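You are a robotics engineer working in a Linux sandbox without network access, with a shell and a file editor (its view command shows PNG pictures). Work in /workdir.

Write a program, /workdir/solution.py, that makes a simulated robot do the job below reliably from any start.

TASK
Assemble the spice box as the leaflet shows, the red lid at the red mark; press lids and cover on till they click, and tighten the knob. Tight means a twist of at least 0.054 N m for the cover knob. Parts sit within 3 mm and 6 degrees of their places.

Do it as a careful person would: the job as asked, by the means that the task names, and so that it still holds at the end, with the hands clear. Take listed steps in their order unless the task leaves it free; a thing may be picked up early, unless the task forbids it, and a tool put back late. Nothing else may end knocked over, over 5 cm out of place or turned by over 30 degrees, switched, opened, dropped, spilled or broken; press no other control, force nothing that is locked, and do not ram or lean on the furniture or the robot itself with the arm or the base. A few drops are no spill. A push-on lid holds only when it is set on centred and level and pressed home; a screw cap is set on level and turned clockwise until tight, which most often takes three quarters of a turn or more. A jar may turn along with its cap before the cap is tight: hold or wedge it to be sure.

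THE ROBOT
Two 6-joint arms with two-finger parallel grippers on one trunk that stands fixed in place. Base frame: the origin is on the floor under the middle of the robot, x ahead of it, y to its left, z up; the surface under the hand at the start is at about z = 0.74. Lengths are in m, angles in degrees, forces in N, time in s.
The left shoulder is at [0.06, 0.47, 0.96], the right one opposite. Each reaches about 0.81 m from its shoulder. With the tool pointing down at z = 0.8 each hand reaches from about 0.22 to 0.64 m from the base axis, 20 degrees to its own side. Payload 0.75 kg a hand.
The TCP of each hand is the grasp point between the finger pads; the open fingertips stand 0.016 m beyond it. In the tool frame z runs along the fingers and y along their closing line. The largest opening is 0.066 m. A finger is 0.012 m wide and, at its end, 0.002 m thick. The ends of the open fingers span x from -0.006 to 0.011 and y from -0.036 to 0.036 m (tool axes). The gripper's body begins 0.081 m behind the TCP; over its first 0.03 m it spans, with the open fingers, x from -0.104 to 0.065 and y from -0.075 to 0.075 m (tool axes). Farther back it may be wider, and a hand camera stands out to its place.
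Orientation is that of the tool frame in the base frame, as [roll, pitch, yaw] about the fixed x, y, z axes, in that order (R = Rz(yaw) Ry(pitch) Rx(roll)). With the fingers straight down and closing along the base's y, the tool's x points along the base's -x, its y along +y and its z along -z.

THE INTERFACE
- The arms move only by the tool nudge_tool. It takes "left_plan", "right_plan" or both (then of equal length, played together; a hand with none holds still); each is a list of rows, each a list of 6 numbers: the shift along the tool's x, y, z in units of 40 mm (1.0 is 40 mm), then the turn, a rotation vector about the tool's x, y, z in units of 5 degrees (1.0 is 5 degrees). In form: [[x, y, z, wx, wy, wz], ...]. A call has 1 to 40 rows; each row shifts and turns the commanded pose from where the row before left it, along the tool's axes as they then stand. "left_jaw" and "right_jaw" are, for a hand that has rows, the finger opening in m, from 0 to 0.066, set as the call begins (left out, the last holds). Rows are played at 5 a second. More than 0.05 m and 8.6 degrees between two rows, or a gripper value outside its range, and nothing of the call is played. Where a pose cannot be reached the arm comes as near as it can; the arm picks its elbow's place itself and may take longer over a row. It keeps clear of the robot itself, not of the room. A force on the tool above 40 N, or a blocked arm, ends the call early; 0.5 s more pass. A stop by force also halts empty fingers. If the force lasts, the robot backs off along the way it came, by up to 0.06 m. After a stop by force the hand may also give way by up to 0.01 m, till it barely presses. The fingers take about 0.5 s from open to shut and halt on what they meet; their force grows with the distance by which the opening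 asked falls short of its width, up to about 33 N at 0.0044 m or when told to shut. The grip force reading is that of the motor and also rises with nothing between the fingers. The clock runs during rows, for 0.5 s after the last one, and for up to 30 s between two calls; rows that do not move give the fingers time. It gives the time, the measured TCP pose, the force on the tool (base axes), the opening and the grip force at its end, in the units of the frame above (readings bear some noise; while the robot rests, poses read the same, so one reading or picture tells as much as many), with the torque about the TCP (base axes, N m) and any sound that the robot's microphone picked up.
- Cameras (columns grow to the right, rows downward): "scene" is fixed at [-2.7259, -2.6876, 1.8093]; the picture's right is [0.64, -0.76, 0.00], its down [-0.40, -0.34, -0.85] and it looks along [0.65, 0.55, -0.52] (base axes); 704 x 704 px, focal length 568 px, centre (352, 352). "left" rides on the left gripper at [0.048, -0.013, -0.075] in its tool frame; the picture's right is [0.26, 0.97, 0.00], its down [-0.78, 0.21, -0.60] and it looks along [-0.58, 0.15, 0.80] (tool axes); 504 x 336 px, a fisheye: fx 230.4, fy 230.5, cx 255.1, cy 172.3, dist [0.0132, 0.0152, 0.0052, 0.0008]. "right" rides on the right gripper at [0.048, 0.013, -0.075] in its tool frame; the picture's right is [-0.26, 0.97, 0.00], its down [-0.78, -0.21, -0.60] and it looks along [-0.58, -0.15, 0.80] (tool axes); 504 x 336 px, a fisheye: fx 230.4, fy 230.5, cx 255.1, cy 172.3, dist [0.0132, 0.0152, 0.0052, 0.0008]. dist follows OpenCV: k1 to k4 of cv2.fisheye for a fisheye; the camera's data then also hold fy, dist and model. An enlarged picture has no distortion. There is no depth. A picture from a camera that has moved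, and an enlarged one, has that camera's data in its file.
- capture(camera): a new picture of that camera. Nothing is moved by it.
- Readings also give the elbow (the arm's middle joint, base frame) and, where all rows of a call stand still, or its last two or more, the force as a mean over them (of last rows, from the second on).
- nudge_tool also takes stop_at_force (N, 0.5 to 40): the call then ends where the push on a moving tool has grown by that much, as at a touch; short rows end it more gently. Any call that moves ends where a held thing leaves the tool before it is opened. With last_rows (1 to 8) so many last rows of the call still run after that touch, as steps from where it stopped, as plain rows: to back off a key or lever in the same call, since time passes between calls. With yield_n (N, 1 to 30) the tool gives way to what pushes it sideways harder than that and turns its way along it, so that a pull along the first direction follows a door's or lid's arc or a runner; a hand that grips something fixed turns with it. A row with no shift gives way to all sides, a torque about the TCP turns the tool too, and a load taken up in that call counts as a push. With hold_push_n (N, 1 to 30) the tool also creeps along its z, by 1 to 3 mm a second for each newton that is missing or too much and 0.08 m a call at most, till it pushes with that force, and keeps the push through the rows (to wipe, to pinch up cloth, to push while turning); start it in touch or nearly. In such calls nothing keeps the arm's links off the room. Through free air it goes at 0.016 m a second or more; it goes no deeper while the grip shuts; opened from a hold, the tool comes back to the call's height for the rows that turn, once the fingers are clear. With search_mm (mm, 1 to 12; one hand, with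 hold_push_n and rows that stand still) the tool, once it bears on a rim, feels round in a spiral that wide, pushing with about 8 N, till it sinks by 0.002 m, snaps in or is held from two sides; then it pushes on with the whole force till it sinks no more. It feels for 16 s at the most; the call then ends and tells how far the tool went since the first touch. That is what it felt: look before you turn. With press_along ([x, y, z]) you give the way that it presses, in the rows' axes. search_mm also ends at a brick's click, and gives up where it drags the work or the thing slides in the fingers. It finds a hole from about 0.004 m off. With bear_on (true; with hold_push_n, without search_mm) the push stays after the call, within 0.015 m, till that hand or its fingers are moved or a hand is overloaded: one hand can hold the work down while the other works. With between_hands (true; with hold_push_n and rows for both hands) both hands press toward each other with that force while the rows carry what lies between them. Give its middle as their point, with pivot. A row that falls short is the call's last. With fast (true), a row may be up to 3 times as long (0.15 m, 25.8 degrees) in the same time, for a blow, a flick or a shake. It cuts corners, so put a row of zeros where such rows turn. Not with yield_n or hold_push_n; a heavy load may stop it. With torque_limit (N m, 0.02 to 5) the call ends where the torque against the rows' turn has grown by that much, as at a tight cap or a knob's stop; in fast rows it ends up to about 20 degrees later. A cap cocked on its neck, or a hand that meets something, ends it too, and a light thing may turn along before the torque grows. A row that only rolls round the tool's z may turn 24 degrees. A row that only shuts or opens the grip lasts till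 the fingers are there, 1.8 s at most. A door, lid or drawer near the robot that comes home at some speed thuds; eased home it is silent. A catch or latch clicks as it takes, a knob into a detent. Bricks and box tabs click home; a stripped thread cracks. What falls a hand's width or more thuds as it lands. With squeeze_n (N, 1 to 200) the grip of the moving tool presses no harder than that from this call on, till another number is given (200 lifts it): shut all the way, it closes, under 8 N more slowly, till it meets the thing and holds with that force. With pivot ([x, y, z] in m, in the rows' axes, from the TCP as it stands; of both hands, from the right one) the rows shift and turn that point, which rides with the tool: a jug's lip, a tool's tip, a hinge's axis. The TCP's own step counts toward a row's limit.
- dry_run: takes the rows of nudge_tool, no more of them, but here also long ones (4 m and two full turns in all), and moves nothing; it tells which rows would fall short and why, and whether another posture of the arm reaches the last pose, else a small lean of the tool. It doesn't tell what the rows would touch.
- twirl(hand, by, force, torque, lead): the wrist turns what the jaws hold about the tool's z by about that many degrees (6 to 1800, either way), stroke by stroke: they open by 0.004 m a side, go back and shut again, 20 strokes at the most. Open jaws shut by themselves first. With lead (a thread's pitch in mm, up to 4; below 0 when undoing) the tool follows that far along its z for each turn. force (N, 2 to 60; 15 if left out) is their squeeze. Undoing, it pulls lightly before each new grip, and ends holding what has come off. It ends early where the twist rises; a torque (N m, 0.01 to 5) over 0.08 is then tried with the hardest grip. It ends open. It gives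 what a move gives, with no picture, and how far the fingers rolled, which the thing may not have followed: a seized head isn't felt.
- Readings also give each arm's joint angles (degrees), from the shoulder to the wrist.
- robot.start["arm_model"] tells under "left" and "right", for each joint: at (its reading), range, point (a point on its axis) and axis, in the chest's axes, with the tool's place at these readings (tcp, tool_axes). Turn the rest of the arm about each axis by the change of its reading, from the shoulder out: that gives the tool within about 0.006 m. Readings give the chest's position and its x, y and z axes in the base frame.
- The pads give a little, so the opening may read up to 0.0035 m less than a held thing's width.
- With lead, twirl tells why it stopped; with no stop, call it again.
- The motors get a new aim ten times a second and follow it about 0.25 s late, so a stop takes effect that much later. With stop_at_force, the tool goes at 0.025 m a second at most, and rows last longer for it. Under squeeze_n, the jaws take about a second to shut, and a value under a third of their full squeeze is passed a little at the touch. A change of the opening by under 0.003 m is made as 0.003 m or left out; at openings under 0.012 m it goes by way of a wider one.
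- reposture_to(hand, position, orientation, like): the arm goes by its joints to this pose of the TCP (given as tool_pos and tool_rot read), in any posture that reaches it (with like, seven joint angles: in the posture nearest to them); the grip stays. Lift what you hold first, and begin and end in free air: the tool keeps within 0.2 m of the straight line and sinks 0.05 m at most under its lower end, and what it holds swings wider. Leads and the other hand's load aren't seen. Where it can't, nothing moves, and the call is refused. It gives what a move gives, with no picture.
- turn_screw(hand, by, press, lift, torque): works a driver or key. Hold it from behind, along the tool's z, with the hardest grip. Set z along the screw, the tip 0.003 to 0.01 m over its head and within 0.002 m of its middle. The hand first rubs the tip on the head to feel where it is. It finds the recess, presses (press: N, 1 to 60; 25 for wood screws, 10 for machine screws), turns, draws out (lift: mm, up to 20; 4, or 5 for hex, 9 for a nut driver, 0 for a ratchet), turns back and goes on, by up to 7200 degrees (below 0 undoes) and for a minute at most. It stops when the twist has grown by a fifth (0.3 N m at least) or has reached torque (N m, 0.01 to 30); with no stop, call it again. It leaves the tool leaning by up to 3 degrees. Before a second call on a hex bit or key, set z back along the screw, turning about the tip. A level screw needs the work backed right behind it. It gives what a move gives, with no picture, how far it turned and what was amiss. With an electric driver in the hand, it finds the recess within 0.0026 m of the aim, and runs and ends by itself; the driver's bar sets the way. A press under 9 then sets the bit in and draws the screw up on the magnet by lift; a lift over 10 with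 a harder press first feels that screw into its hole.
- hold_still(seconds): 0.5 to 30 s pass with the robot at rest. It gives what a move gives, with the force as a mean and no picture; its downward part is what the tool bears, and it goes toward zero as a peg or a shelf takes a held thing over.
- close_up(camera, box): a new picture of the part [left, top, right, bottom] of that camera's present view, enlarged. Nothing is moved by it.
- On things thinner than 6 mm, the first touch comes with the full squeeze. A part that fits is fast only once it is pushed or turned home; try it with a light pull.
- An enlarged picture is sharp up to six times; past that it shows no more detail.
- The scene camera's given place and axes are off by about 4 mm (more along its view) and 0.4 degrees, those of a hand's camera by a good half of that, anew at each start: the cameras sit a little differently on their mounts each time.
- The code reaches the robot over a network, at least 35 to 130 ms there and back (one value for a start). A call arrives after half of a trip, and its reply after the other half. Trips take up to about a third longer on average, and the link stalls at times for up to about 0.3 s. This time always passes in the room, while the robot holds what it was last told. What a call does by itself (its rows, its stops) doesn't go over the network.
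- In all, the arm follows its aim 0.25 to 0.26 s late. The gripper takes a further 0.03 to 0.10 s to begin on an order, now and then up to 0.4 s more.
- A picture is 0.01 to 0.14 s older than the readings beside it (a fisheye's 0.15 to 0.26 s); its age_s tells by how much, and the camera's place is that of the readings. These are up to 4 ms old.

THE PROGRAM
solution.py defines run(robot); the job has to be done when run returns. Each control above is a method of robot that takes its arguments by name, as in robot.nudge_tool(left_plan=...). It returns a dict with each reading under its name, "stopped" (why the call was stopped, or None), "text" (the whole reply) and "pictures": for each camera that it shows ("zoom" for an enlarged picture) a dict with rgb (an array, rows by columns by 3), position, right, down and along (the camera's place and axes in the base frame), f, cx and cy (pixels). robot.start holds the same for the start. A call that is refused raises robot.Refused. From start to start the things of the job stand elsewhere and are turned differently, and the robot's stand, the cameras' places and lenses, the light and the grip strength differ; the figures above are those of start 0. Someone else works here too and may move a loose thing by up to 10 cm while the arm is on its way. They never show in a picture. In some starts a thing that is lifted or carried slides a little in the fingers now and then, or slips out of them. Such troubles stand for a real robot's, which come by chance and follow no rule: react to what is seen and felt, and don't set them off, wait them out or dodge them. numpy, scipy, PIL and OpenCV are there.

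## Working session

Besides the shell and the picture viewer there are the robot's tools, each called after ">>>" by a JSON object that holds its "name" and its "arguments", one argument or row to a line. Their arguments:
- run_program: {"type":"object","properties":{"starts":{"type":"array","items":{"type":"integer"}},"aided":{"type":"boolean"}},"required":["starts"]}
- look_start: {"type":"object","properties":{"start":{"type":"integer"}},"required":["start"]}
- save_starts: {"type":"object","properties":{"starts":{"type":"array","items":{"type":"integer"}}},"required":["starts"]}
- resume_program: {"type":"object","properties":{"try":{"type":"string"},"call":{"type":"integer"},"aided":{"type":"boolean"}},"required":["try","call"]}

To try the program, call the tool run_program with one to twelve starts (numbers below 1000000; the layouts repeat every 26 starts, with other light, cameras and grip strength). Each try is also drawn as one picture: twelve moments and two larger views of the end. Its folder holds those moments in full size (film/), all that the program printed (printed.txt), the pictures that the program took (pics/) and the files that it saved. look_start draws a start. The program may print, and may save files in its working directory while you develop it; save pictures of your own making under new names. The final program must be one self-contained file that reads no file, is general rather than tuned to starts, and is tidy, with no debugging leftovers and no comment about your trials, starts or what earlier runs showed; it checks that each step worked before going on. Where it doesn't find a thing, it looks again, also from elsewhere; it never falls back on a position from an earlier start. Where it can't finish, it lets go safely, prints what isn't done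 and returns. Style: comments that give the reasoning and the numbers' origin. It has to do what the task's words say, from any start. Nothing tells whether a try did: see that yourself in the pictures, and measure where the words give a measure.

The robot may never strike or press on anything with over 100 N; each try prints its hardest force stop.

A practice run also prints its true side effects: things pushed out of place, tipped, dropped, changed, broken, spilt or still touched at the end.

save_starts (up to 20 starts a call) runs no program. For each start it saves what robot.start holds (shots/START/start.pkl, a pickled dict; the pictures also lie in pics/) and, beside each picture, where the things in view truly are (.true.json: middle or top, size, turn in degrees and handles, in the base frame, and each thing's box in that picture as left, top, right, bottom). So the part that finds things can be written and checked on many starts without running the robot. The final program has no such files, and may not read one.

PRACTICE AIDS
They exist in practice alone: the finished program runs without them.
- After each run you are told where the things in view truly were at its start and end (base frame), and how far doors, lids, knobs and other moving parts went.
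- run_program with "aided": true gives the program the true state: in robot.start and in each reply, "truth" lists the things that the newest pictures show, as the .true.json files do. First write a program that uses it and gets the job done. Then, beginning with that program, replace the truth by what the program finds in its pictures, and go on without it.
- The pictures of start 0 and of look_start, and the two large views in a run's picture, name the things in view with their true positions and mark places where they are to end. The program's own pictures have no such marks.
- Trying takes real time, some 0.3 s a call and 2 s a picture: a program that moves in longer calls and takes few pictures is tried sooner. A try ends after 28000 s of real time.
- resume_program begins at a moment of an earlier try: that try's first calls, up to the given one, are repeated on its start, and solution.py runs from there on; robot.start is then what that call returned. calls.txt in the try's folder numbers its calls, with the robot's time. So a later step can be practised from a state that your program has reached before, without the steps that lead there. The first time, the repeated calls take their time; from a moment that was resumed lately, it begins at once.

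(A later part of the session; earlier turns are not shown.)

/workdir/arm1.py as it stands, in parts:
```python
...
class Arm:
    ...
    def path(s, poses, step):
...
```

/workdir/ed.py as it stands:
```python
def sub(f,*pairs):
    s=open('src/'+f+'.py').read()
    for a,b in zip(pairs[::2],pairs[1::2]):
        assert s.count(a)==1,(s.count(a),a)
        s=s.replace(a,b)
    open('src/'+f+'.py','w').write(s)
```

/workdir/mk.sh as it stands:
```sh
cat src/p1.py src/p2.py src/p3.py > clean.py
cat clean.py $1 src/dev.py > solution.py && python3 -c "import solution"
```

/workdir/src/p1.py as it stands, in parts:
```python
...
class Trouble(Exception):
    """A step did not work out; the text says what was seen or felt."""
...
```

```bash
cd /workdir; cat > x.py <<'E'
from ed import sub
sub('p2', """(0.016, 0.012, 0.008, 0.004, 0)]
""", """(0.016, 0.012, 0.008, 0.004, 0)]
        if abs(path[-1] - self.q).max() > np.radians(30):             # a small lean does that to a nearly straight wrist
            raise Trouble(f'the {self.name} wrist would have to swing about')
""")
E
PYTHONPATH=. python3 x.py; sh mk.sh; awk 'length>120' clean.py; sed -n 1,300p src/p1.py
```

```text
        if abs(path[-1] - self.q).max() > np.radians(30):             # a small lean does that to a nearly straight wrist
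"""Assemble the spice box: seven cups, seven lids, the cover and its knob.

Every part is a solid of revolution. It is found by its round edges in a hand camera's
picture and then measured by fitting its outline to an enlarged picture. The arms are
soft and their readings are some degrees off, so each arm is first calibrated on the tin,
and a part is only let down once one picture shows both it and its seat in line.

Lengths are in m (in mm inside mm(...)), angles in degrees unless they come from a joint vector.
"""
import copy
from collections import Counter, namedtuple
from functools import partial
from itertools import cycle

import cv2
import numpy as np
from numpy.linalg import norm
from scipy.ndimage import gaussian_filter1d, maximum_filter, shift as shifted
from scipy.optimize import least_squares
from scipy.spatial import Delaunay
from scipy.spatial.transform import Rotation

UP, ZERO, EYE = np.array([0., 0., 1.]), np.zeros(3), np.eye(3)
DOWN = np.diag([-1., 1., -1.])            # the tool with its fingers straight down
TABLE = 0.74                              # height of the table top, as given
AREA = np.array([[0.18, -0.50], [0.80, 0.52]])   # x, y corners of what the arms can work on


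class Trouble(Exception):
    """A step did not work out; the text says what was seen or felt."""


def mm(*values):
    return np.array(values, float) / 1000


def unit(v):
    return v / (norm(v, axis=-1, keepdims=True) + 1e-12)


def turned(v):
    """Rotation matrices of rotation vectors."""
    v = np.array(v, float)
    return Rotation.from_rotvec(v.reshape(-1, 3)).as_matrix().reshape(v.shape + (3,))


def turn_of(R):
    """Rotation vectors of rotation matrices."""
    return Rotation.from_matrix(R).as_rotvec()


def yawed(degrees):
    return turned(np.multiply.outer(np.radians(degrees), UP))


def bearing(v):
    return np.degrees(np.arctan2(v[1], v[0]))


def swing(a, b):
    """The shortest rotation from direction a to direction b."""
    n = np.cross(a, b)
    return turned(unit(n) * np.arctan2(norm(n), a @ b))


def apart(a, b):
    """Distance in plan."""
    return norm(a[..., :2] - b[..., :2], axis=-1)


def circle(radius, z, n=24):
    a = np.arange(n) * 2 * np.pi / n
    return np.c_[radius * np.cos(a), radius * np.sin(a), np.full(n, z)]


# ------------------------------------------------------------------ the parts

class Kind:
    """A sort of part. Its sizes were measured in enlarged pictures from several sides.

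    profiles: (radius, height) outlines about the axis, from the foot up
    rings:    (radius, height) of the edges that show best from afar
    blocks:   (radius, top) cylinders that a hand has to keep clear of
    grip:     height of the fingertips over the foot; width: of the part between them
    opening, release: finger openings to take it and to let go between its neighbours
    """

    def __init__(self, name, profiles, rings, blocks, grip, width, opening, release):
        self.name, self.profiles, self.rings, self.blocks = name, profiles, rings, blocks
        self.grip, self.width, self.opening, self.release = mm(grip, width, opening, release)
        self.radius, self.height = blocks.max(0)


CUP = Kind('cup', [mm((0, 0), (22.8, 0), (24.3, 1.5), (24.3, 44.2), (23.5, 45), (22.3, 45), (22.3, 4), (0, 4))],
           mm((23.3, 45)), mm((24.3, 45)), 33, 48.6, 66, 55)
LID = Kind('lid', [mm((0, 0), (19.3, 0), (21.3, 2), (21.3, 6), (25, 6), (25, 8), (24, 9), (7.5, 9), (7.5, 20.5),
                      (6, 22), (0, 22))],
           mm((24.7, 7)), mm((25, 9), (7.5, 22)), 13, 15, 30, 30)
OVERTURNED_LID = Kind('lid', LID.profiles, LID.rings, LID.blocks, 2, 50, 66, 66)       # taken by its rim
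# Of the clear cover only the boss with its stud and the band round the foot show edges.
COVER = Kind('cover', [mm((13.2, 52.3), (13.2, 63.7), (12.15, 64.8), (2.9, 64.8), (2.9, 74), (2, 75), (0, 75)),
                       mm((105.6, 0), (105.6, 10.5))],
             mm((13, 64), (105.6, 1), (105.6, 10)), mm((105.6, 52), (13.2, 75)), 55, 26.4, 50, 45)
KNOB = Kind('knob', [mm((0, 0), (9, 0), (9, 12), (15, 15), (15, 24), (13, 26), (0, 26))],
            mm((15, 21)), mm((15, 26)), 15, 30, 50, 45)
TIN = Kind('tin', [mm((0, 0), (101.5, 0), (105.5, 10), (105.5, 20.8), (101.8, 21.8), (101.8, 32), (99.6, 32),
                      (99.6, 3), (0, 3))],
           mm((100.7, 32)), mm((105.5, 21), (101.8, 32)), 0, 0, 0, 0)
SEAT_RING = mm((27.6, 3), (27.6, 14.5), (26.6, 15), (25.1, 13), (25.1, 3))
# In the tin's frame x points at the red mark: the centre seat, then the six outer ones anticlockwise.
SEATS = np.vstack([ZERO, circle(0.064, 0, 6)])
# The leaflet's order of the lids, and the seat that it shows for each.
LID_SEATS = {'white': 5, 'black': 4, 'green': 3, 'orange': 0, 'blue': 6, 'yellow': 2, 'red': 1}
# Colours are judged against the table's, which takes out exposure and colour cast. BEIGE is the table's
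# tint beside the white lid. The hues (degrees) hold to within 6, in shade and in glare.
BEIGE = np.array([1, 0.9, 0.73])
HUES = {'red': 2, 'orange': 24, 'yellow': 47, 'green': 130, 'blue': 223}


class Part:
    """A part with its foot's centre at X and its axes R; the tin also carries what was put in it."""

    def __init__(self, kind, X, R=EYE, colour=None):
        self.kind, self.X, self.R, self.colour = kind, X, R, colour
        self.score, self.shown = 0., 0.   # from fit(): how much of its outline was found, and how much was in sight
        self.solids = [(profile, ZERO) for profile in kind.profiles]
        self.contents = []
        self.fallen = False               # it does not stand upright on the table
        if kind is TIN:
            self.solids += [(SEAT_RING, seat) for seat in SEATS]

    def at(self, X, R=None):
        other = copy.copy(self)
        other.X, other.R = X, self.R if R is None else R
        return other

    def point(self, local):
        return self.X + local @ self.R.T

    def leaned(self, turn, about):
        """The part turned by a rotation matrix without moving its point 'about'."""
        return self.at(self.point(about) - turn @ self.R @ about, turn @ self.R)

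    def take_in(self, kind, place):
        self.solids = self.solids + [(profile, place) for profile in kind.profiles]
        self.contents = self.contents + [(kind, place)]

    def take_out_last(self):
        *self.contents, (kind, _) = self.contents
        self.solids = self.solids[:-len(kind.profiles)]

    def hull(self):
        return self.point(np.vstack([circle(*corner) for corner in np.vstack(self.kind.profiles)]))

    def blocks(self):
        """Rows of x, y, top, radius."""
        return np.array([[*self.point(place + top * UP), radius]
                         for kind, place in [(self.kind, ZERO)] + self.contents for radius, top in kind.blocks])


# ------------------------------------------------------------------ the hand's shape (tool frame)

# One finger from its inner face outward, measured in the other hand's pictures.
FINGER = mm((-1.4, 0, 16.4), (8.2, 0, 16.4), (-1.4, 2.5, 16.4), (8.2, 2.5, 16.4), (-5, 8, 5), (11, 8, 5),
            (-23, 4, -45), (-23, 22, -45), (33, 4, -42), (33, 25, -42), (35, 4, -58), (35, 27, -58),
            (-28, 4, -72), (-28, 30, -72), (24, 4, -72), (24, 30, -72))
TIP_EDGES = mm(((10.6, 7.9, 5), (8.2, 2.4, 16.5)), ((8.2, 0, 16.5), (-1.4, 0, 16.3)),
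               ((-1.4, 0, 16.3), (-11, 2.7, -10)))
PAD = mm(3.4, 0, 11.5)                    # the spot of the pads that is laid on a part's axis
# Opposite corners of the gripper's body and of the two cameras that stand out from it.
HAND_BOXES = mm(((-35, -75, -150), (35, 75, -81)), ((-104, -30, -125), (-20, 30, -81)),
                ((40, -24, -90), (55, 24, -70)), ((50, -24, -92), (65, 24, -81)))
# The robot keeps its hands off its own stand: dry runs refuse them below z = 0.825 short of x = 0.19.
STAND = np.array([0.19 - 100, 0, 0.825, 100])


def finger_points(width):
    """Points all over each of the two fingers."""
    i, j = np.triu_indices(len(FINGER), 1)
    share = np.linspace(0, 1, 6)[:, None, None]
    P = (FINGER[i] * share + FINGER[j] * (1 - share)).reshape(-1, 3) + [0, width / 2, 0]
    return P * [1, -1, 1], P


def hand_points(width):
    boxes = [np.stack(np.meshgrid(*np.linspace(low, high, 5).T), -1).reshape(-1, 3) for low, high in HAND_BOXES]
    P = np.vstack([*finger_points(width), *boxes])
    return P[np.unique(np.round(P / 0.004), axis=0, return_index=True)[1]]


# ------------------------------------------------------------------ pictures

class View:
    """A picture with its camera's axes R and place t."""

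    def __init__(self, picture):
        self.picture, self.rgb, self.f = picture, picture['rgb'], picture['f']
        self.R = Rotation.from_matrix(np.array([picture[k] for k in ('right', 'down', 'along')]).T).as_matrix()
        self.t = np.array(picture['position'], float)
        # The square root evens out the grain between dark and bright places.
        self.even = cv2.GaussianBlur(np.sqrt(self.rgb.astype(np.float32) + 6) * 16, (0, 0), 0.7)
        self.size = np.array(self.rgb.shape[1::-1])
        self.mask = np.ones(self.rgb.shape[:2], bool)

    def pixel(self, P):
        pic, X = self.picture, (P - self.t) @ self.R
        if 'dist' in pic:
            r = np.hypot(X[..., 0], X[..., 1]) + 1e-12
            angle = np.arctan2(r, X[..., 2])
            scale = angle * np.polyval([*pic['dist'][::-1], 1], angle * angle) / r
        else:
            scale = 1 / np.maximum(X[..., 2], 1e-4)
        return X[..., :2] * scale[..., None] * [self.f, pic.get('fy', self.f)] + [pic['cx'] - .5, pic['cy'] - .5]

    def sees(self, uv, margin=2):
        i = np.round(uv).astype(int)
        inside = np.clip(i, margin, self.size - 1 - margin)
        return (i == inside).all(-1) & self.mask[inside[..., 1], inside[..., 0]]

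    def sample(self, uv, image):
        return cv2.remap(image, uv.astype(np.float32), None, cv2.INTER_LINEAR, borderMode=cv2.BORDER_REPLICATE)

    def colour(self, P):
        """Median colour at those of the points that are in sight."""
        uv = self.pixel(P)
        uv = uv[self.sees(uv)]
        return np.median(self.sample(uv[None], self.rgb)[0], 0) if len(uv) else np.full(3, np.nan)

    def across(self, P, T):
        """Pixels of edge points P with tangents T, the edges' directions and their normals in the picture."""
        uv = self.pixel(P)
        along = unit(self.pixel(P + 1e-4 * T) - uv)
        return uv, along, along[:, ::-1] * [-1, 1]

    def slope(self, P, normal):
        """Pixels along the normals for each metre that the points shift."""
        return np.stack([((self.pixel(P + 1e-5 * e) - self.pixel(P)) * normal).sum(1) / 1e-5 for e in EYE], 1)

    def aimed(self, X, radius, size):
        """The picture as if taken straight toward X, so that things near X keep their shape. Also its pixels' rays."""
        R, f = swing(self.R[:, 2], unit(X - self.t)) @ self.R, size / 2 * norm(X - self.t) / radius
        v, u = np.indices((size, size)) - (size - 1) / 2
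        rays = unit(np.dstack([u, v, np.full_like(u, f)])) @ R.T
        uv = self.pixel(self.t + rays)
        view = View(dict(zip(('right', 'down', 'along'), R.T), rgb=self.sample(uv, self.rgb), position=self.t,
                         f=f, cx=size / 2, cy=size / 2))
        view.mask = self.sees(uv)
        return view, rays

    def mask_fingers(self, p, R, width):
        """Blank out the dark pixels where the fingers of a tool at p, R have to be."""
        def disc(radius):
            return cv2.getStructuringElement(cv2.MORPH_ELLIPSE, (2 * int(radius) + 1,) * 2)
        hull = np.zeros(self.mask.shape, np.uint8)
        for P in finger_points(width):
            P = p + P @ R.T
            uv = self.pixel(P[(P - self.t) @ self.R[:, 2] > 0.008])
            cv2.fillConvexPoly(hull, cv2.convexHull(np.round(uv).astype(np.int32)), 1)
        hull = cv2.dilate(hull, disc(1 + self.f * 0.002 / 0.09))      # 2 mm to spare at the tips' distance
        smooth = cv2.GaussianBlur(self.rgb, (0, 0), 1)
        dark = (smooth.max(-1) < 85) & (np.ptp(smooth, axis=-1) < 25) & (hull > 0)
        self.mask = cv2.dilate(cv2.morphologyEx(dark.astype(np.uint8), cv2.MORPH_CLOSE, disc(3)), disc(3)) == 0
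        if 'dist' in self.picture:                                    # the fisheye's corners are blank
            v, u = np.indices(self.mask.shape)
            self.mask &= np.hypot(u - self.picture['cx'], v - self.picture['cy']) < 1.08 * self.f


def edge_directions(image):
    """Edges as complex numbers of twice their angle, so that light-to-dark and dark-to-light count alike."""
    return ((cv2.Sobel(image, -1, 0, 1) / 8 + 1j * cv2.Sobel(image, -1, 1, 0) / 8) ** 2).mean(-1)


def correlate(image, weights):
    """For each cell, how well the image agrees with the weights laid round it."""
    return sum(cv2.filter2D(np.float32(half(image)), -1, np.float32(half(weights)), borderType=cv2.BORDER_CONSTANT)
               for half in ((np.real, np.imag) if np.iscomplexobj(weights) else (np.real,)))


class Plan:
    """A wide picture laid flat on the table, where level circles are circles again."""

    HALF = 360                            # cells from the spot under the camera to the border

    def __init__(self, view):
        self.view, self.height = view, view.t[2] - TABLE
        self.cell = self.height / 220     # about one pixel, straight below the camera
        steps = np.arange(-self.HALF, self.HALF + 1) * self.cell
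        self.grid = view.t + np.stack(np.meshgrid(steps, steps, -self.height, indexing='ij'), -1)[:, :, 0]
        uv = np.array([view.pixel(row) for row in self.grid], np.float32)
        self.valid = np.float32(view.sees(uv) & (apart(self.grid, view.t) < steps[-1]))
        self.inside = ((self.grid[..., :2] > AREA[0]) & (self.grid[..., :2] < AREA[1])).all(-1)
        # All edges well above the grain (4 levels) weigh the same.
        power = np.float32(abs(edge_directions(view.even)))
        flat = edge_directions(cv2.GaussianBlur(view.sample(uv, view.even), (0, 0), 0.7))
        self.edges = flat / (abs(flat) + 1e-6) * view.sample(uv, power / (power + 4 ** 2)) * self.valid

    def ring(self, radius, z):
        """For each cell, how much of a level circle at height z above it is there as an edge (0 to 1)."""
        grow = self.height / (self.height - z)
        cells = radius * grow / self.cell
```

```bash
cd /workdir; sed -n 300,560p src/p1.py
```

```text
        cells = radius * grow / self.cell
        steps = np.arange(-int(cells + 4), int(cells + 4) + 1)
        offset = steps[:, None] + 1j * steps
        band = np.exp(-0.5 * ((abs(offset) - cells) / 0.9) ** 2)
        band /= band.sum()
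        score = correlate(self.edges, band * (offset / (abs(offset) + 1e-9)) ** 2)
        score /= np.maximum(correlate(self.valid, band), 0.75)        # a quarter may be out of sight
        back = np.array([[grow, 0, self.HALF * (1 - grow)], [0, grow, self.HALF * (1 - grow)]])
        return cv2.warpAffine(score, back, score.shape, flags=cv2.INTER_LINEAR | cv2.WARP_INVERSE_MAP)

    def peaks(self, score, least):
        """Cells of the best places, best first; beyond 50 degrees from the vertical they are not trusted."""
        best = (score == maximum_filter(score, int(0.04 / self.cell))) & (score > least) & self.inside
        best &= apart(self.grid, self.view.t) < 1.2 * self.height
        return sorted(zip(*np.nonzero(best)), key=lambda cell: -score[cell])

    def places(self, kind, least):
        score = np.mean([self.ring(*ring) for ring in kind.rings], 0)
        return [self.grid[cell] for cell in self.peaks(score, least)]

    def tin(self):
        """The likeliest place and turn (but for sixths) of seven seats, empty or not, inside the tin's rim."""
        slack = int(0.006 / self.cell) | 1          # for the distortion by a camera that is some degrees off
        seat = np.max([self.ring(*ring) for ring in mm((26.5, 15), (23.3, 49), (24.7, 50))], 0)
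        seat, rim = maximum_filter(seat, slack), maximum_filter(self.ring(*TIN.rings[0]), slack)
        best, turns = np.zeros_like(rim), np.zeros_like(rim)
        for turn in range(0, 60, 5):
            seats = sum(shifted(seat, -offset[:2] / self.cell, order=0) for offset in SEATS @ yawed(turn).T)
            turns[seats > best], best = turn, np.maximum(best, seats)
        return [Part(TIN, self.grid[cell], yawed(turns[cell])) for cell in self.peaks((3 * rim + best) / 10, 0.2)[:2]]

    def table_colour(self):
        near = self.inside & (self.valid > 0) & (apart(self.grid, AREA.mean(0)) < 0.35)
        return self.view.colour(self.grid[::8, ::8][near[::8, ::8]])


# ------------------------------------------------------------------ fitting outlines

def outline(profile, eye, step):
    """Points and tangents on a solid's circles and on the two sides of its upright walls as seen from eye."""
    P, T = [], []
    for k, (radius, z) in enumerate(profile):
        if radius > 0:
            points = circle(radius, z, max(12, int(2 * np.pi * radius / step))) @ yawed(2. * k)
            P.append(points)
            T.append(unit(np.cross(UP, points)))
    for (radius, low), (upper, high) in zip(profile[:-1], profile[1:]):
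        if abs(radius - upper) < 3e-4 and high - low > 0.004 and norm(eye[:2]) > 1.05 * radius:
            n = max(2, int((high - low) / step))
            heights = low + (np.arange(n) + 0.5) / n * (high - low)
            for side in (-1, 1):
                angle = bearing(eye) + side * np.degrees(np.arccos(radius / norm(eye[:2])))
                P.append(yawed(angle)[:, 0] * radius + np.outer(heights, UP))
                T.append(np.tile(UP, (n, 1)))
    return np.vstack(P), np.vstack(T)


def hidden(P, eye, profile):
    """Which points the solid hides from the eye: their sight lines cut one of its discs or cones."""
    D = unit(eye - P)
    P = P + 0.0004 * D                    # so that no point is hidden by the face that it lies on
    a0, b0, c0 = (D[:, :2] ** 2).sum(1), (P * D)[:, :2].sum(1), (P[:, :2] ** 2).sum(1)
    result = c0 - np.minimum(b0, 0) ** 2 / (a0 + 1e-12) < profile[:, 0].max() ** 2
    a0, b0, c0, z, dz, far = (v[result] for v in (a0, b0, c0, P[:, 2], D[:, 2], norm(eye - P, axis=1)))
    cut = np.zeros(len(z), bool)
    for (r1, z1), (r2, z2) in zip(profile[:-1], profile[1:]):
        if z1 == z2:
            t = (z1 - z) / (dz + 1e-12)
            rr = a0 * t * t + 2 * b0 * t + c0
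            cut |= (t > 0) & (t < far) & ((rr - r1 * r1) * (rr - r2 * r2) < 0)
        else:
            k = (r2 - r1) / (z2 - z1)
            e, f = r1 + k * (z - z1), k * dz
            a, b = a0 - f * f + 1e-12, b0 - e * f
            disc = b * b - a * (c0 - e * e)
            for side in (-1, 1):
                t = (side * np.sqrt(np.maximum(disc, 0)) - b) / a
                cut |= (disc > 1e-8) & (t > 0) & (t < far) & ((z + t * dz - z1) * (z + t * dz - z2) < 0)
    result[result] = cut
    return result


def visible_edges(view, part, others):
    """Edge points of the part, five pixels apart, that nothing known hides; and their share of its near side."""
    eye = (view.t - part.X) @ part.R
    P, T = [], []
    for profile, place in part.solids:
        points, tangents = outline(profile, eye - place, 5 * norm(eye - place) / view.f)
        P.append(part.point(points + place))
        T.append(tangents @ part.R.T)
    P, T = np.vstack(P), np.vstack(T)
    keep, counts = np.ones(len(P), bool), []
    for body in (part, *others):
        for profile, place in body.solids:
            keep[keep] = ~hidden((P[keep] - body.X) @ body.R - place, (view.t - body.X) @ body.R - place, profile)
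        counts.append(keep.sum())
    keep &= view.sees(view.pixel(P))
    return P[keep], T[keep], keep.sum() / max(1, counts[0])


def edge_profiles(view, uv, along, normal, reach):
    """Offsets (half pixels) along the normals, and for each point how clearly an edge lies at each."""
    offsets = np.arange(-int(2 * reach) - 2, int(2 * reach) + 3) * 0.5
    spots = uv[:, None] + offsets[:, None] * normal[:, None]
    values = np.mean([view.sample(spots + k * along[:, None], view.even) for k in (-1.5, 0, 1.5)], 0)
    contrast = np.sqrt(((values[:, 2:] - values[:, :-2]) ** 2).mean(-1))
    left, mid, right = contrast[:, :-2], contrast[:, 1:-1], contrast[:, 2:]
    i, j = np.nonzero((mid > left) & (mid >= right) & view.sees(spots[:, 2:-2], 0))
    left, mid, right = left[i, j], mid[i, j], right[i, j]
    vertex = 0.5 * (left - right) / (left - 2 * mid + right - 1e-9)
    weight = mid ** 2 / (mid ** 2 + 3 ** 2)                           # the grain is about 3 levels
    edges = np.zeros_like(contrast)
    np.add.at(edges, (i, j + 1), weight * (1 - abs(vertex)))
    np.add.at(edges, (i, j + 1 + np.sign(vertex).astype(int)), weight * abs(vertex))
    return offsets[1:-1], edges


def best_step(J, offsets, edges, mean, prior, blur, starts):
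    """The step of the pose that lays most points on edges, sought from several starts while the edges sharpen.

    J: pixels per step; mean, prior: what is believed of the step beforehand.
    Also returns the share of the points that then lie on an edge, less what chance gives among such clutter.
    """
    worth = min(1., 150 / len(J))         # neighbouring points tell the same, so count 150 at most
    firm, rows = np.linalg.inv(prior), np.arange(len(J))
    draws = np.random.default_rng(0).standard_normal((starts - 1, 6))
    x = np.vstack([np.zeros(6), mean + draws @ np.linalg.cholesky(prior).T])

    def lookup(table):
        u = np.clip((x @ J.T - offsets[0]) * 2, 0, len(offsets) - 1.001)
        i = u.astype(int)
        return table[rows, i] * (1 - u + i) + table[rows, i + 1] * (u - i)
    while True:
        near, moment = (gaussian_filter1d(a, 2 * blur, axis=1, mode='constant') * 2 * blur * np.sqrt(2 * np.pi)
                        for a in (edges, edges * offsets))
        clutter = 0.15 + 0.5 * near.mean(1, keepdims=True)
        trust, target = near / (near + clutter) * worth / blur ** 2, moment / (near + 1e-6)
        for _ in range(5):
            w = lookup(trust)
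            H = np.einsum('kn,ni,nj->kij', w, J, J, optimize=True) + firm
            pull = (w * (lookup(target) - x @ J.T)) @ J + (mean - x) @ firm
            x = x + 1.5 * np.linalg.solve(H, pull[..., None])[..., 0]
        merit = worth * lookup(np.log1p(near / clutter)).sum(1) - 0.5 * ((x - mean) @ firm * (x - mean)).sum(1)
        x = x[np.argsort(-merit)[:max(4, len(x) // 2)]]
        if blur <= 0.7:
            return x[0], lookup(np.minimum(near, 1))[0].mean() - np.minimum(near, 1).mean()
        blur = max(0.7, blur / 1.6)


def fit(view, part, shift, lean, others=(), axes=EYE, starts=24):
    """The part moved onto its edges in the picture, with the share of its outline found as its score.

    shift (mm) and lean (degrees) say how far off it may be, along and about the given axes.
    """
    frame = np.kron(np.eye(2), axes)
    spread = np.r_[np.broadcast_to(shift, 3) / 1000, np.radians(np.broadcast_to(lean, 3))]
    prior = frame @ np.diag(spread ** 2) @ frame.T
    pivot = 0.8 * part.kind.height * UP   # about where the best edges and the grip are
    found = part.at(part.X)
    for stage in range(3):
        P, T, found.shown = visible_edges(view, found, others)
        if len(P) < 20:
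            found.score = 0.
            break
        uv, along, normal = view.across(P, T)
        centre, J = found.point(pivot), view.slope(P, normal)
        J = np.c_[J, np.cross(P - centre, J)]
        mean = np.r_[part.point(pivot) - centre, turn_of(part.R @ found.R.T)]
        pixels = np.sqrt((J @ prior * J).sum(1).mean())
        reach, blur, tries = ((min(70, 4 + 3 * pixels), max(1.2, pixels / 3), starts), (8, 1.5, 1), (8, 0.7, 1))[stage]
        step, found.score = best_step(J, *edge_profiles(view, uv, along, normal, reach), mean, prior, blur, tries)
        found.R = turned(step[3:]) @ found.R
        found.X = centre + step[:3] - found.R @ pivot
    return found


def measure(view, part, shift, lean, others=(), axes=EYE):
    """As fit; the cover's boss goes first, as its long band is easily drawn to other edges."""
    if part.kind is not COVER:
        return fit(view, part, shift, lean, others, axes)
    boss = part.at(part.X)
    boss.solids = part.solids[:1]
    boss = fit(view, boss, shift, lean, others, axes)
    part = fit(view, part.at(boss.X, boss.R), np.minimum(shift, 0.4), lean, others, axes)
    part.score = (part.score + boss.score) / 2
    return part


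class Patch:
    """The edges within 0.1 m of X that no known thing accounts for, to find a part that may lie any way up."""

    SIZE, CELL = 400, 3                   # pixels of 0.5 mm; cells of three of them

    def __init__(self, view, X, known):
        self.view, self.rays = view.aimed(X, 0.1, self.SIZE)
        view, self.distance, self.known = self.view, norm(X - view.t), known
        new = np.uint8(view.mask)
        for thing in known:
            if thing.kind is TIN or thing.kind is COVER:
                for uv in view.pixel(visible_edges(view, thing, ())[0]):
                    cv2.circle(new, np.round(uv).astype(int), 3, 0, -1)
            elif unit(thing.X - view.t) @ view.R[:, 2] > 0.7:
                cv2.fillConvexPoly(new, cv2.convexHull(np.int32(view.pixel(thing.hull()))), 0)
        # Thinned, so that the broad gleams on steel weigh no more than its faint outline (2 levels).
        edges = edge_directions(view.even)
        slope = np.sqrt(edges) * 16
        thin = cv2.Canny(np.int16(slope.imag), np.int16(slope.real), 12, 24, L2gradient=True) > 0
        self.edges = edges / (abs(edges) + 2 ** 2) * (thin & (new > 0))

    def spread(self, pixels):
        """The edges widened; a clear one keeps a strength of 1, as 3 times the blur makes up for the spreading."""
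        return cv2.GaussianBlur(np.dstack([self.edges.real, self.edges.imag]), (0, 0), pixels) @ [1, 1j] * 3 * pixels

    def trace(self, profile, X, R, cell):
        """Pixels and directions of a solid's visible edges, one to a cell: edges that fall together count once."""
        eye = (self.view.t - X) @ R
        P, T = outline(profile, eye, 0.0012)
        shown = ~hidden(P, eye, profile)
        uv, _, normal = self.view.across(X + P[shown] @ R.T, T[shown] @ R.T)
        once = np.unique(np.round(uv / cell) @ [1, 1000], return_index=True)[1]
        return uv[once], (normal[once] @ [1j, 1]) ** 2

    def slide(self, part, axes):
        """The four best places for the part with any of these axes, its outline slid about at three distances."""
        edges, rays = (a[::self.CELL, ::self.CELL] for a in (self.spread(self.CELL), self.rays))
        profile, eye, ahead = part.kind.profiles[0], self.view.t, self.view.R[:, 2]
        centre = (profile[:, 1].min() + profile[:, 1].max()) / 2 * UP
        poses = [(distance, R) for distance in self.distance + mm(-27, 0, 27) for R in axes]
        best, which = np.zeros(edges.shape), np.zeros(edges.shape, int)
        for k, (distance, R) in enumerate(poses):
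            uv, directions = self.trace(profile, eye + distance * ahead - R @ centre, R, self.CELL)
            cells = np.round((uv - self.SIZE / 2) / self.CELL).astype(int)
            half = abs(cells).max()
            template = np.zeros((2 * half + 1,) * 2, complex)
            template[cells[:, 1] + half, cells[:, 0] + half] = directions / len(cells) ** 0.7
            score = correlate(edges, template)
            which[score > best], best = k, np.maximum(best, score)
        peaks = (best == maximum_filter(best, 7)) & (norm(rays - ahead, axis=-1) * self.distance < 0.08)
        for cell in sorted(zip(*np.nonzero(peaks)), key=lambda cell: -best[cell])[:4]:
            distance, R = poses[which[cell]]
            R = swing(ahead, rays[cell]) @ R
            for R in (R, R @ DOWN):       # end for end it looks much the same
                yield part.at(eye + distance * rays[cell] - R @ centre, R)

    def poses(self, part):
        """Likely poses, of 300 directions of the axis: 12 degrees apart is near enough for fit() to go on from.

        Side-on, oblique and end-on ones are sought apart, as a plain circle would outdo the others.
        """
        k = np.arange(300)                # the golden angle spreads the axes evenly
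        axes = yawed(137.5 * k) @ turned(np.outer(np.arccos(1 - (k + .5) / 150), [1, 0, 0]))
        groups = np.split(axes[np.argsort(abs(axes[:, :, 2] @ self.view.R[:, 2]))], 3)
        return tuple(pose for group in groups for pose in self.slide(part, group))

    def support(self, part):
        """The share of the part's outline that is there; clutter counts as much against as for it."""
        uv, directions = self.trace(part.kind.profiles[0], part.X, part.R, 6)
        u, v = np.clip(np.round(uv).astype(int), 0, self.SIZE - 1).T
        edges = self.spread(2)[v, u]
        return (edges / np.maximum(1, abs(edges)) * directions.conj()).real.mean()
```

```bash
cd /workdir; cat > x.py <<'E'
from ed import sub
sub('p2', "# a small lean does that to a nearly straight wrist", "# a nearly straight wrist does so for a small lean")
E
PYTHONPATH=. python3 x.py; sh mk.sh; awk 'length>120' clean.py; cp clean.py solution.py; python3 -c "import solution; print('ok')"; python3 -m pyflakes solution.py 2>&1 | head; cp -r src src_v7; cp clean.py final_v2.py; grep -n -i "start [0-9]\|trial\|run [0-9]\|debug\|open(" solution.py
```

```text
ok
python3.13: No module named pyflakes
```

>>> {"name": "run_program", "arguments": {
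  "starts": [24,25,138,139,140],
  "aided": false
}}

```text
start 24: the program ran to its end; ended at 831 s after 470 calls; force stops 0; side effects: none; picture: runs/059_start24/film.png
truly, at the start (base frame, m): spice tin middle [0.445, -0.04, 0.756], turned -90.0 degrees; spice cup middle [0.301, 0.125, 0.762], turned -92.0 degrees; spice cup middle [0.406, 0.297, 0.762], turned 23.0 degrees; spice cup middle [0.413, 0.206, 0.762], turned 95.0 degrees; spice cup middle [0.448, 0.115, 0.762], turned -59.0 degrees; spice cup middle [0.74, 0.24, 0.762], turned -14.0 degrees; spice cup middle [0.516, 0.302, 0.762], turned 7.0 degrees; spice cup middle [0.322, 0.204, 0.762], turned -63.0 degrees; red cup lid middle [0.607, -0.126, 0.751], turned -86.0 degrees; yellow cup lid middle [0.541, 0.121, 0.751], turned 33.0 degrees; green cup lid middle [0.593, -0.383, 0.751], turned -171.0 degrees; black cup lid middle [0.618, -0.041, 0.751], turned 59.0 degrees; white cup lid middle [0.549, 0.228, 0.751], turned -86.0 degrees; blue cup lid middle [0.635, 0.102, 0.751], turned 107.0 degrees; orange cup lid middle [0.571, -0.273, 0.751], turned 77.0 degrees; clear cover middle [0.374, -0.287, 0.777], turned -89.0 degrees
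truly, at the end (base frame, m): spice tin middle [0.44, -0.047, 0.756], turned -102.0 degrees; spice cup middle [0.459, -0.108, 0.766], turned -111.0 degrees; spice cup middle [0.377, -0.034, 0.766], turned -19.0 degrees; spice cup middle [0.397, -0.095, 0.766], turned 114.0 degrees; spice cup middle [0.439, -0.047, 0.766], turned -81.0 degrees; spice cup middle [0.42, 0.013, 0.766], turned -98.0 degrees; spice cup middle [0.502, -0.06, 0.766], turned -38.0 degrees; spice cup middle [0.482, 0.0, 0.766], turned -64.0 degrees; red cup lid middle [0.377, -0.034, 0.794], turned -76.0 degrees; yellow cup lid middle [0.397, -0.095, 0.794], turned 0.0 degrees; green cup lid middle [0.459, -0.108, 0.794], turned -148.0 degrees; black cup lid middle [0.502, -0.06, 0.794], turned 25.0 degrees; white cup lid middle [0.482, 0.0, 0.794], turned -118.0 degrees; blue cup lid middle [0.42, 0.013, 0.794], turned 87.0 degrees; orange cup lid middle [0.439, -0.047, 0.794], turned 94.0 degrees; clear cover middle [0.44, -0.047, 0.798], turned -82.0 degrees
The spice box is assembled.

start 25: the program ran to its end; ended at 878 s after 486 calls; force stops 0; side effects: none; picture: runs/059_start25/film.png
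truly, at the start (base frame, m): spice tin middle [0.445, -0.024, 0.756], turned -92.0 degrees; spice cup middle [0.556, 0.273, 0.762], turned 76.0 degrees; spice cup middle [0.372, 0.141, 0.762], turned -62.0 degrees; spice cup middle [0.334, 0.293, 0.762], turned -151.0 degrees; spice cup middle [0.541, 0.347, 0.762], turned 168.0 degrees; spice cup middle [0.488, 0.151, 0.762], turned -133.0 degrees; spice cup middle [0.459, 0.255, 0.762], turned -65.0 degrees; spice cup middle [0.676, 0.294, 0.762], turned 18.0 degrees; red cup lid middle [0.618, -0.113, 0.751], turned -108.0 degrees; yellow cup lid middle [0.657, 0.113, 0.751], turned -4.0 degrees; green cup lid middle [0.625, -0.302, 0.751], turned 101.0 degrees; black cup lid middle [0.605, -0.04, 0.751], turned -90.0 degrees; white cup lid middle [0.593, 0.19, 0.751], turned 53.0 degrees; blue cup lid middle [0.614, 0.028, 0.751], turned -175.0 degrees; orange cup lid middle [0.596, -0.218, 0.751], turned -88.0 degrees; clear cover middle [0.406, -0.322, 0.777], turned 83.0 degrees
truly, at the end (base frame, m): spice tin middle [0.43, -0.042, 0.756], turned -97.0 degrees; spice cup middle [0.493, -0.05, 0.766], turned 65.0 degrees; spice cup middle [0.455, -0.101, 0.766], turned -67.0 degrees; spice cup middle [0.367, -0.035, 0.766], turned -168.0 degrees; spice cup middle [0.391, -0.094, 0.766], turned 126.0 degrees; spice cup middle [0.43, -0.042, 0.766], turned -152.0 degrees; spice cup middle [0.468, 0.009, 0.766], turned -106.0 degrees; spice cup middle [0.404, 0.017, 0.766], turned -22.0 degrees; red cup lid middle [0.367, -0.035, 0.794], turned -93.0 degrees; yellow cup lid middle [0.391, -0.094, 0.794], turned -32.0 degrees; green cup lid middle [0.455, -0.101, 0.794], turned 123.0 degrees; black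 cup lid middle [0.493, -0.05, 0.794], turned -100.0 degrees; white cup lid middle [0.468, 0.009, 0.794], turned 30.0 degrees; blue cup lid middle [0.404, 0.017, 0.794], turned -173.0 degrees; orange cup lid middle [0.43, -0.042, 0.794], turned -68.0 degrees; clear cover middle [0.43, -0.042, 0.798], turned 104.0 degrees
The spice box is assembled.

start 138: the program ran to its end; ended at 877 s after 500 calls; force stops 0; side effects: none; picture: runs/059_start138/film.png
truly, at the start (base frame, m): spice tin middle [0.421, 0.063, 0.756], turned -92.0 degrees; spice cup middle [0.435, 0.225, 0.762], turned 36.0 degrees; spice cup middle [0.347, 0.294, 0.762], turned -84.0 degrees; spice cup middle [0.364, 0.376, 0.762], turned 106.0 degrees; spice cup middle [0.582, 0.386, 0.762], turned -77.0 degrees; spice cup middle [0.498, 0.307, 0.762], turned -84.0 degrees; spice cup middle [0.513, 0.231, 0.762], turned 94.0 degrees; spice cup middle [0.47, 0.428, 0.762], turned 88.0 degrees; red cup lid middle [0.602, -0.033, 0.751], turned -92.0 degrees; green cup lid middle [0.603, -0.202, 0.751], turned -4.0 degrees; black cup lid middle [0.601, 0.064, 0.751], turned 165.0 degrees; white cup lid middle [0.716, 0.287, 0.751], turned -93.0 degrees; orange cup lid middle [0.612, -0.115, 0.751], turned -64.0 degrees; clear cover middle [0.408, -0.196, 0.777], turned -80.0 degrees; cover knob middle [0.581, -0.273, 0.753], turned -138.0 degrees; drum handle middle [0.445, 0.57, 0.778], turned -90.0 degrees
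truly, at the end (base frame, m): spice tin middle [0.417, 0.06, 0.756], turned -95.0 degrees; spice cup middle [0.417, 0.06, 0.766], turned 20.0 degrees; spice cup middle [0.381, 0.007, 0.766], turned -109.0 degrees; spice cup middle [0.454, 0.112, 0.766], turned 49.0 degrees; spice cup middle [0.39, 0.118, 0.766], turned -127.0 degrees; spice cup middle [0.481, 0.054, 0.766], turned -102.0 degrees; spice cup middle [0.444, 0.002, 0.766], turned 69.0 degrees; spice cup middle [0.353, 0.066, 0.766], turned 81.0 degrees; red cup lid middle [0.353, 0.066, 0.794], turned -81.0 degrees; yellow cup lid middle [0.381, 0.007, 0.794], turned -26.0 degrees; green cup lid middle [0.444, 0.002, 0.794], turned 16.0 degrees; black cup lid middle [0.481, 0.054, 0.794], turned 156.0 degrees; white cup lid middle [0.454, 0.112, 0.794], turned -143.0 degrees; blue cup lid middle [0.39, 0.118, 0.794], turned -114.0 degrees; orange cup lid middle [0.417, 0.06, 0.794], turned -45.0 degrees; clear cover middle [0.417, 0.06, 0.798], turned -46.0 degrees
outer cup 5: the cup is not to be seen where it was
The spice box is assembled.

start 139: the program ran to its end; ended at 856 s after 481 calls; force stops 0; side effects: none; picture: runs/059_start139/film.png
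truly, at the start (base frame, m): spice tin middle [0.445, -0.04, 0.756], turned -90.0 degrees; spice cup middle [0.34, 0.116, 0.762], turned -128.0 degrees; spice cup middle [0.343, 0.202, 0.762], turned -64.0 degrees; spice cup middle [0.408, 0.338, 0.762], turned 5.0 degrees; spice cup middle [0.651, 0.158, 0.762], turned -54.0 degrees; spice cup middle [0.431, 0.182, 0.762], turned -67.0 degrees; spice cup middle [0.591, 0.337, 0.762], turned -30.0 degrees; spice cup middle [0.517, 0.241, 0.762], turned -114.0 degrees; red cup lid middle [0.614, -0.113, 0.751], turned -94.0 degrees; yellow cup lid middle [0.535, 0.16, 0.751], turned 106.0 degrees; green cup lid middle [0.629, -0.352, 0.751], turned -102.0 degrees; black cup lid middle [0.62, -0.032, 0.751], turned 87.0 degrees; white cup lid middle [0.662, 0.245, 0.751], turned 152.0 degrees; blue cup lid middle [0.619, 0.049, 0.751], turned -66.0 degrees; orange cup lid middle [0.588, -0.226, 0.751], turned -36.0 degrees; clear cover middle [0.397, -0.285, 0.777], turned -96.0 degrees
truly, at the end (base frame, m): spice tin middle [0.443, -0.042, 0.756], turned -93.0 degrees; spice cup middle [0.471, -0.099, 0.766], turned -135.0 degrees; spice cup middle [0.378, -0.038, 0.766], turned -53.0 degrees; spice cup middle [0.414, 0.015, 0.766], turned -43.0 degrees; spice cup middle [0.506, -0.045, 0.766], turned -57.0 degrees; spice cup middle [0.443, -0.042, 0.766], turned -85.0 degrees; spice cup middle [0.477, 0.012, 0.766], turned -87.0 degrees; spice cup middle [0.408, -0.095, 0.766], turned -117.0 degrees; red cup lid middle [0.378, -0.038, 0.794], turned -77.0 degrees; yellow cup lid middle [0.408, -0.095, 0.794], turned 102.0 degrees; green cup lid middle [0.471, -0.099, 0.794], turned -76.0 degrees; black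 cup lid middle [0.506, -0.045, 0.794], turned 59.0 degrees; white cup lid middle [0.477, 0.012, 0.794], turned 119.0 degrees; blue cup lid middle [0.414, 0.015, 0.794], turned -110.0 degrees; orange cup lid middle [0.443, -0.042, 0.794], turned -16.0 degrees; clear cover middle [0.443, -0.042, 0.798], turned -81.0 degrees
The spice box is assembled.

start 140: the program ran to its end; ended at 896 s after 497 calls; force stops 0; side effects: none; picture: runs/059_start140/film.png
truly, at the start (base frame, m): spice tin middle [0.441, -0.042, 0.756], turned -90.0 degrees; spice cup middle [0.319, 0.109, 0.762], turned -89.0 degrees; spice cup middle [0.335, 0.196, 0.762], turned -72.0 degrees; spice cup middle [0.478, 0.222, 0.762], turned -116.0 degrees; spice cup middle [0.448, 0.138, 0.762], turned -73.0 degrees; spice cup middle [0.47, 0.322, 0.762], turned 123.0 degrees; spice cup middle [0.364, 0.295, 0.762], turned 10.0 degrees; yellow cup lid middle [0.643, 0.123, 0.751], turned -103.0 degrees; green cup lid middle [0.729, -0.336, 0.751], turned 88.0 degrees; white cup lid middle [0.615, 0.323, 0.751], turned -54.0 degrees; clear cover middle [0.435, -0.279, 0.777], turned -92.0 degrees; drum handle middle [0.445, 0.47, 0.778], turned -90.0 degrees; long rubber pad middle [0.385, 0.47, 0.757], turned -90.0 degrees; short rubber pad middle [0.505, 0.47, 0.757], turned -90.0 degrees; ribbed board middle [0.475, 0.47, 0.748], turned -90.0 degrees; hasp staple middle [0.565, 0.47, 0.772], turned -90.0 degrees
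truly, at the end (base frame, m): spice tin middle [0.438, -0.042, 0.756], turned -97.0 degrees; spice cup middle [0.437, -0.042, 0.766], turned -116.0 degrees; spice cup middle [0.373, -0.035, 0.766], turned -73.0 degrees; spice cup middle [0.4, -0.094, 0.766], turned -120.0 degrees; spice cup middle [0.501, -0.049, 0.766], turned -41.0 degrees; spice cup middle [0.463, -0.101, 0.766], turned -43.0 degrees; spice cup middle [0.476, 0.01, 0.766], turned 70.0 degrees; spice cup middle [0.411, 0.017, 0.766], turned -29.0 degrees; red cup lid middle [0.373, -0.035, 0.794], turned -71.0 degrees; yellow cup lid middle [0.4, -0.094, 0.794], turned -139.0 degrees; green cup lid middle [0.463, -0.101, 0.794], turned 111.0 degrees; black cup lid middle [0.501, -0.049, 0.794], turned -90.0 degrees; white cup lid middle [0.476, 0.01, 0.794], turned -93.0 degrees; blue cup lid middle [0.411, 0.017, 0.794], turned -132.0 degrees; orange cup lid middle [0.437, -0.042, 0.794], turned 46.0 degrees; clear cover middle [0.438, -0.042, 0.798], turned -78.0 degrees
The spice box is assembled.
```

```bash
cd /workdir; cat endpics.py; python3 endpics.py 059_start24 059_start25 059_start138 059_start139 059_start140; ls runs/059_start24 runs/059_start24/film
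```

```text
import sys,glob,cv2,numpy as np
tiles=[]
for run in sys.argv[1:]:
    f=sorted(glob.glob(f'runs/{run}/pics/*_zoom.png'))[-1]
    im=cv2.resize(cv2.imread(f),(500,500))[::-1,::-1].copy()
    cv2.putText(im,run,(5,20),0,0.7,(0,255,255),2); tiles.append(im)
while len(tiles)%3: tiles.append(np.zeros_like(tiles[0]))
cv2.imwrite('v/a.jpg',np.vstack([np.hstack(tiles[i:i+3]) for i in range(0,len(tiles),3)]))
runs/059_start24:
calls.txt
film
film.png
pics
printed.txt
solution.py

runs/059_start24/film:
00_0s.png
01_41s.png
02_66s.png
03_112s.png
04_145s.png
05_211s.png
06_267s.png
07_369s.png
08_457s.png
09_631s.png
10_743s.png
11_831s.png
```

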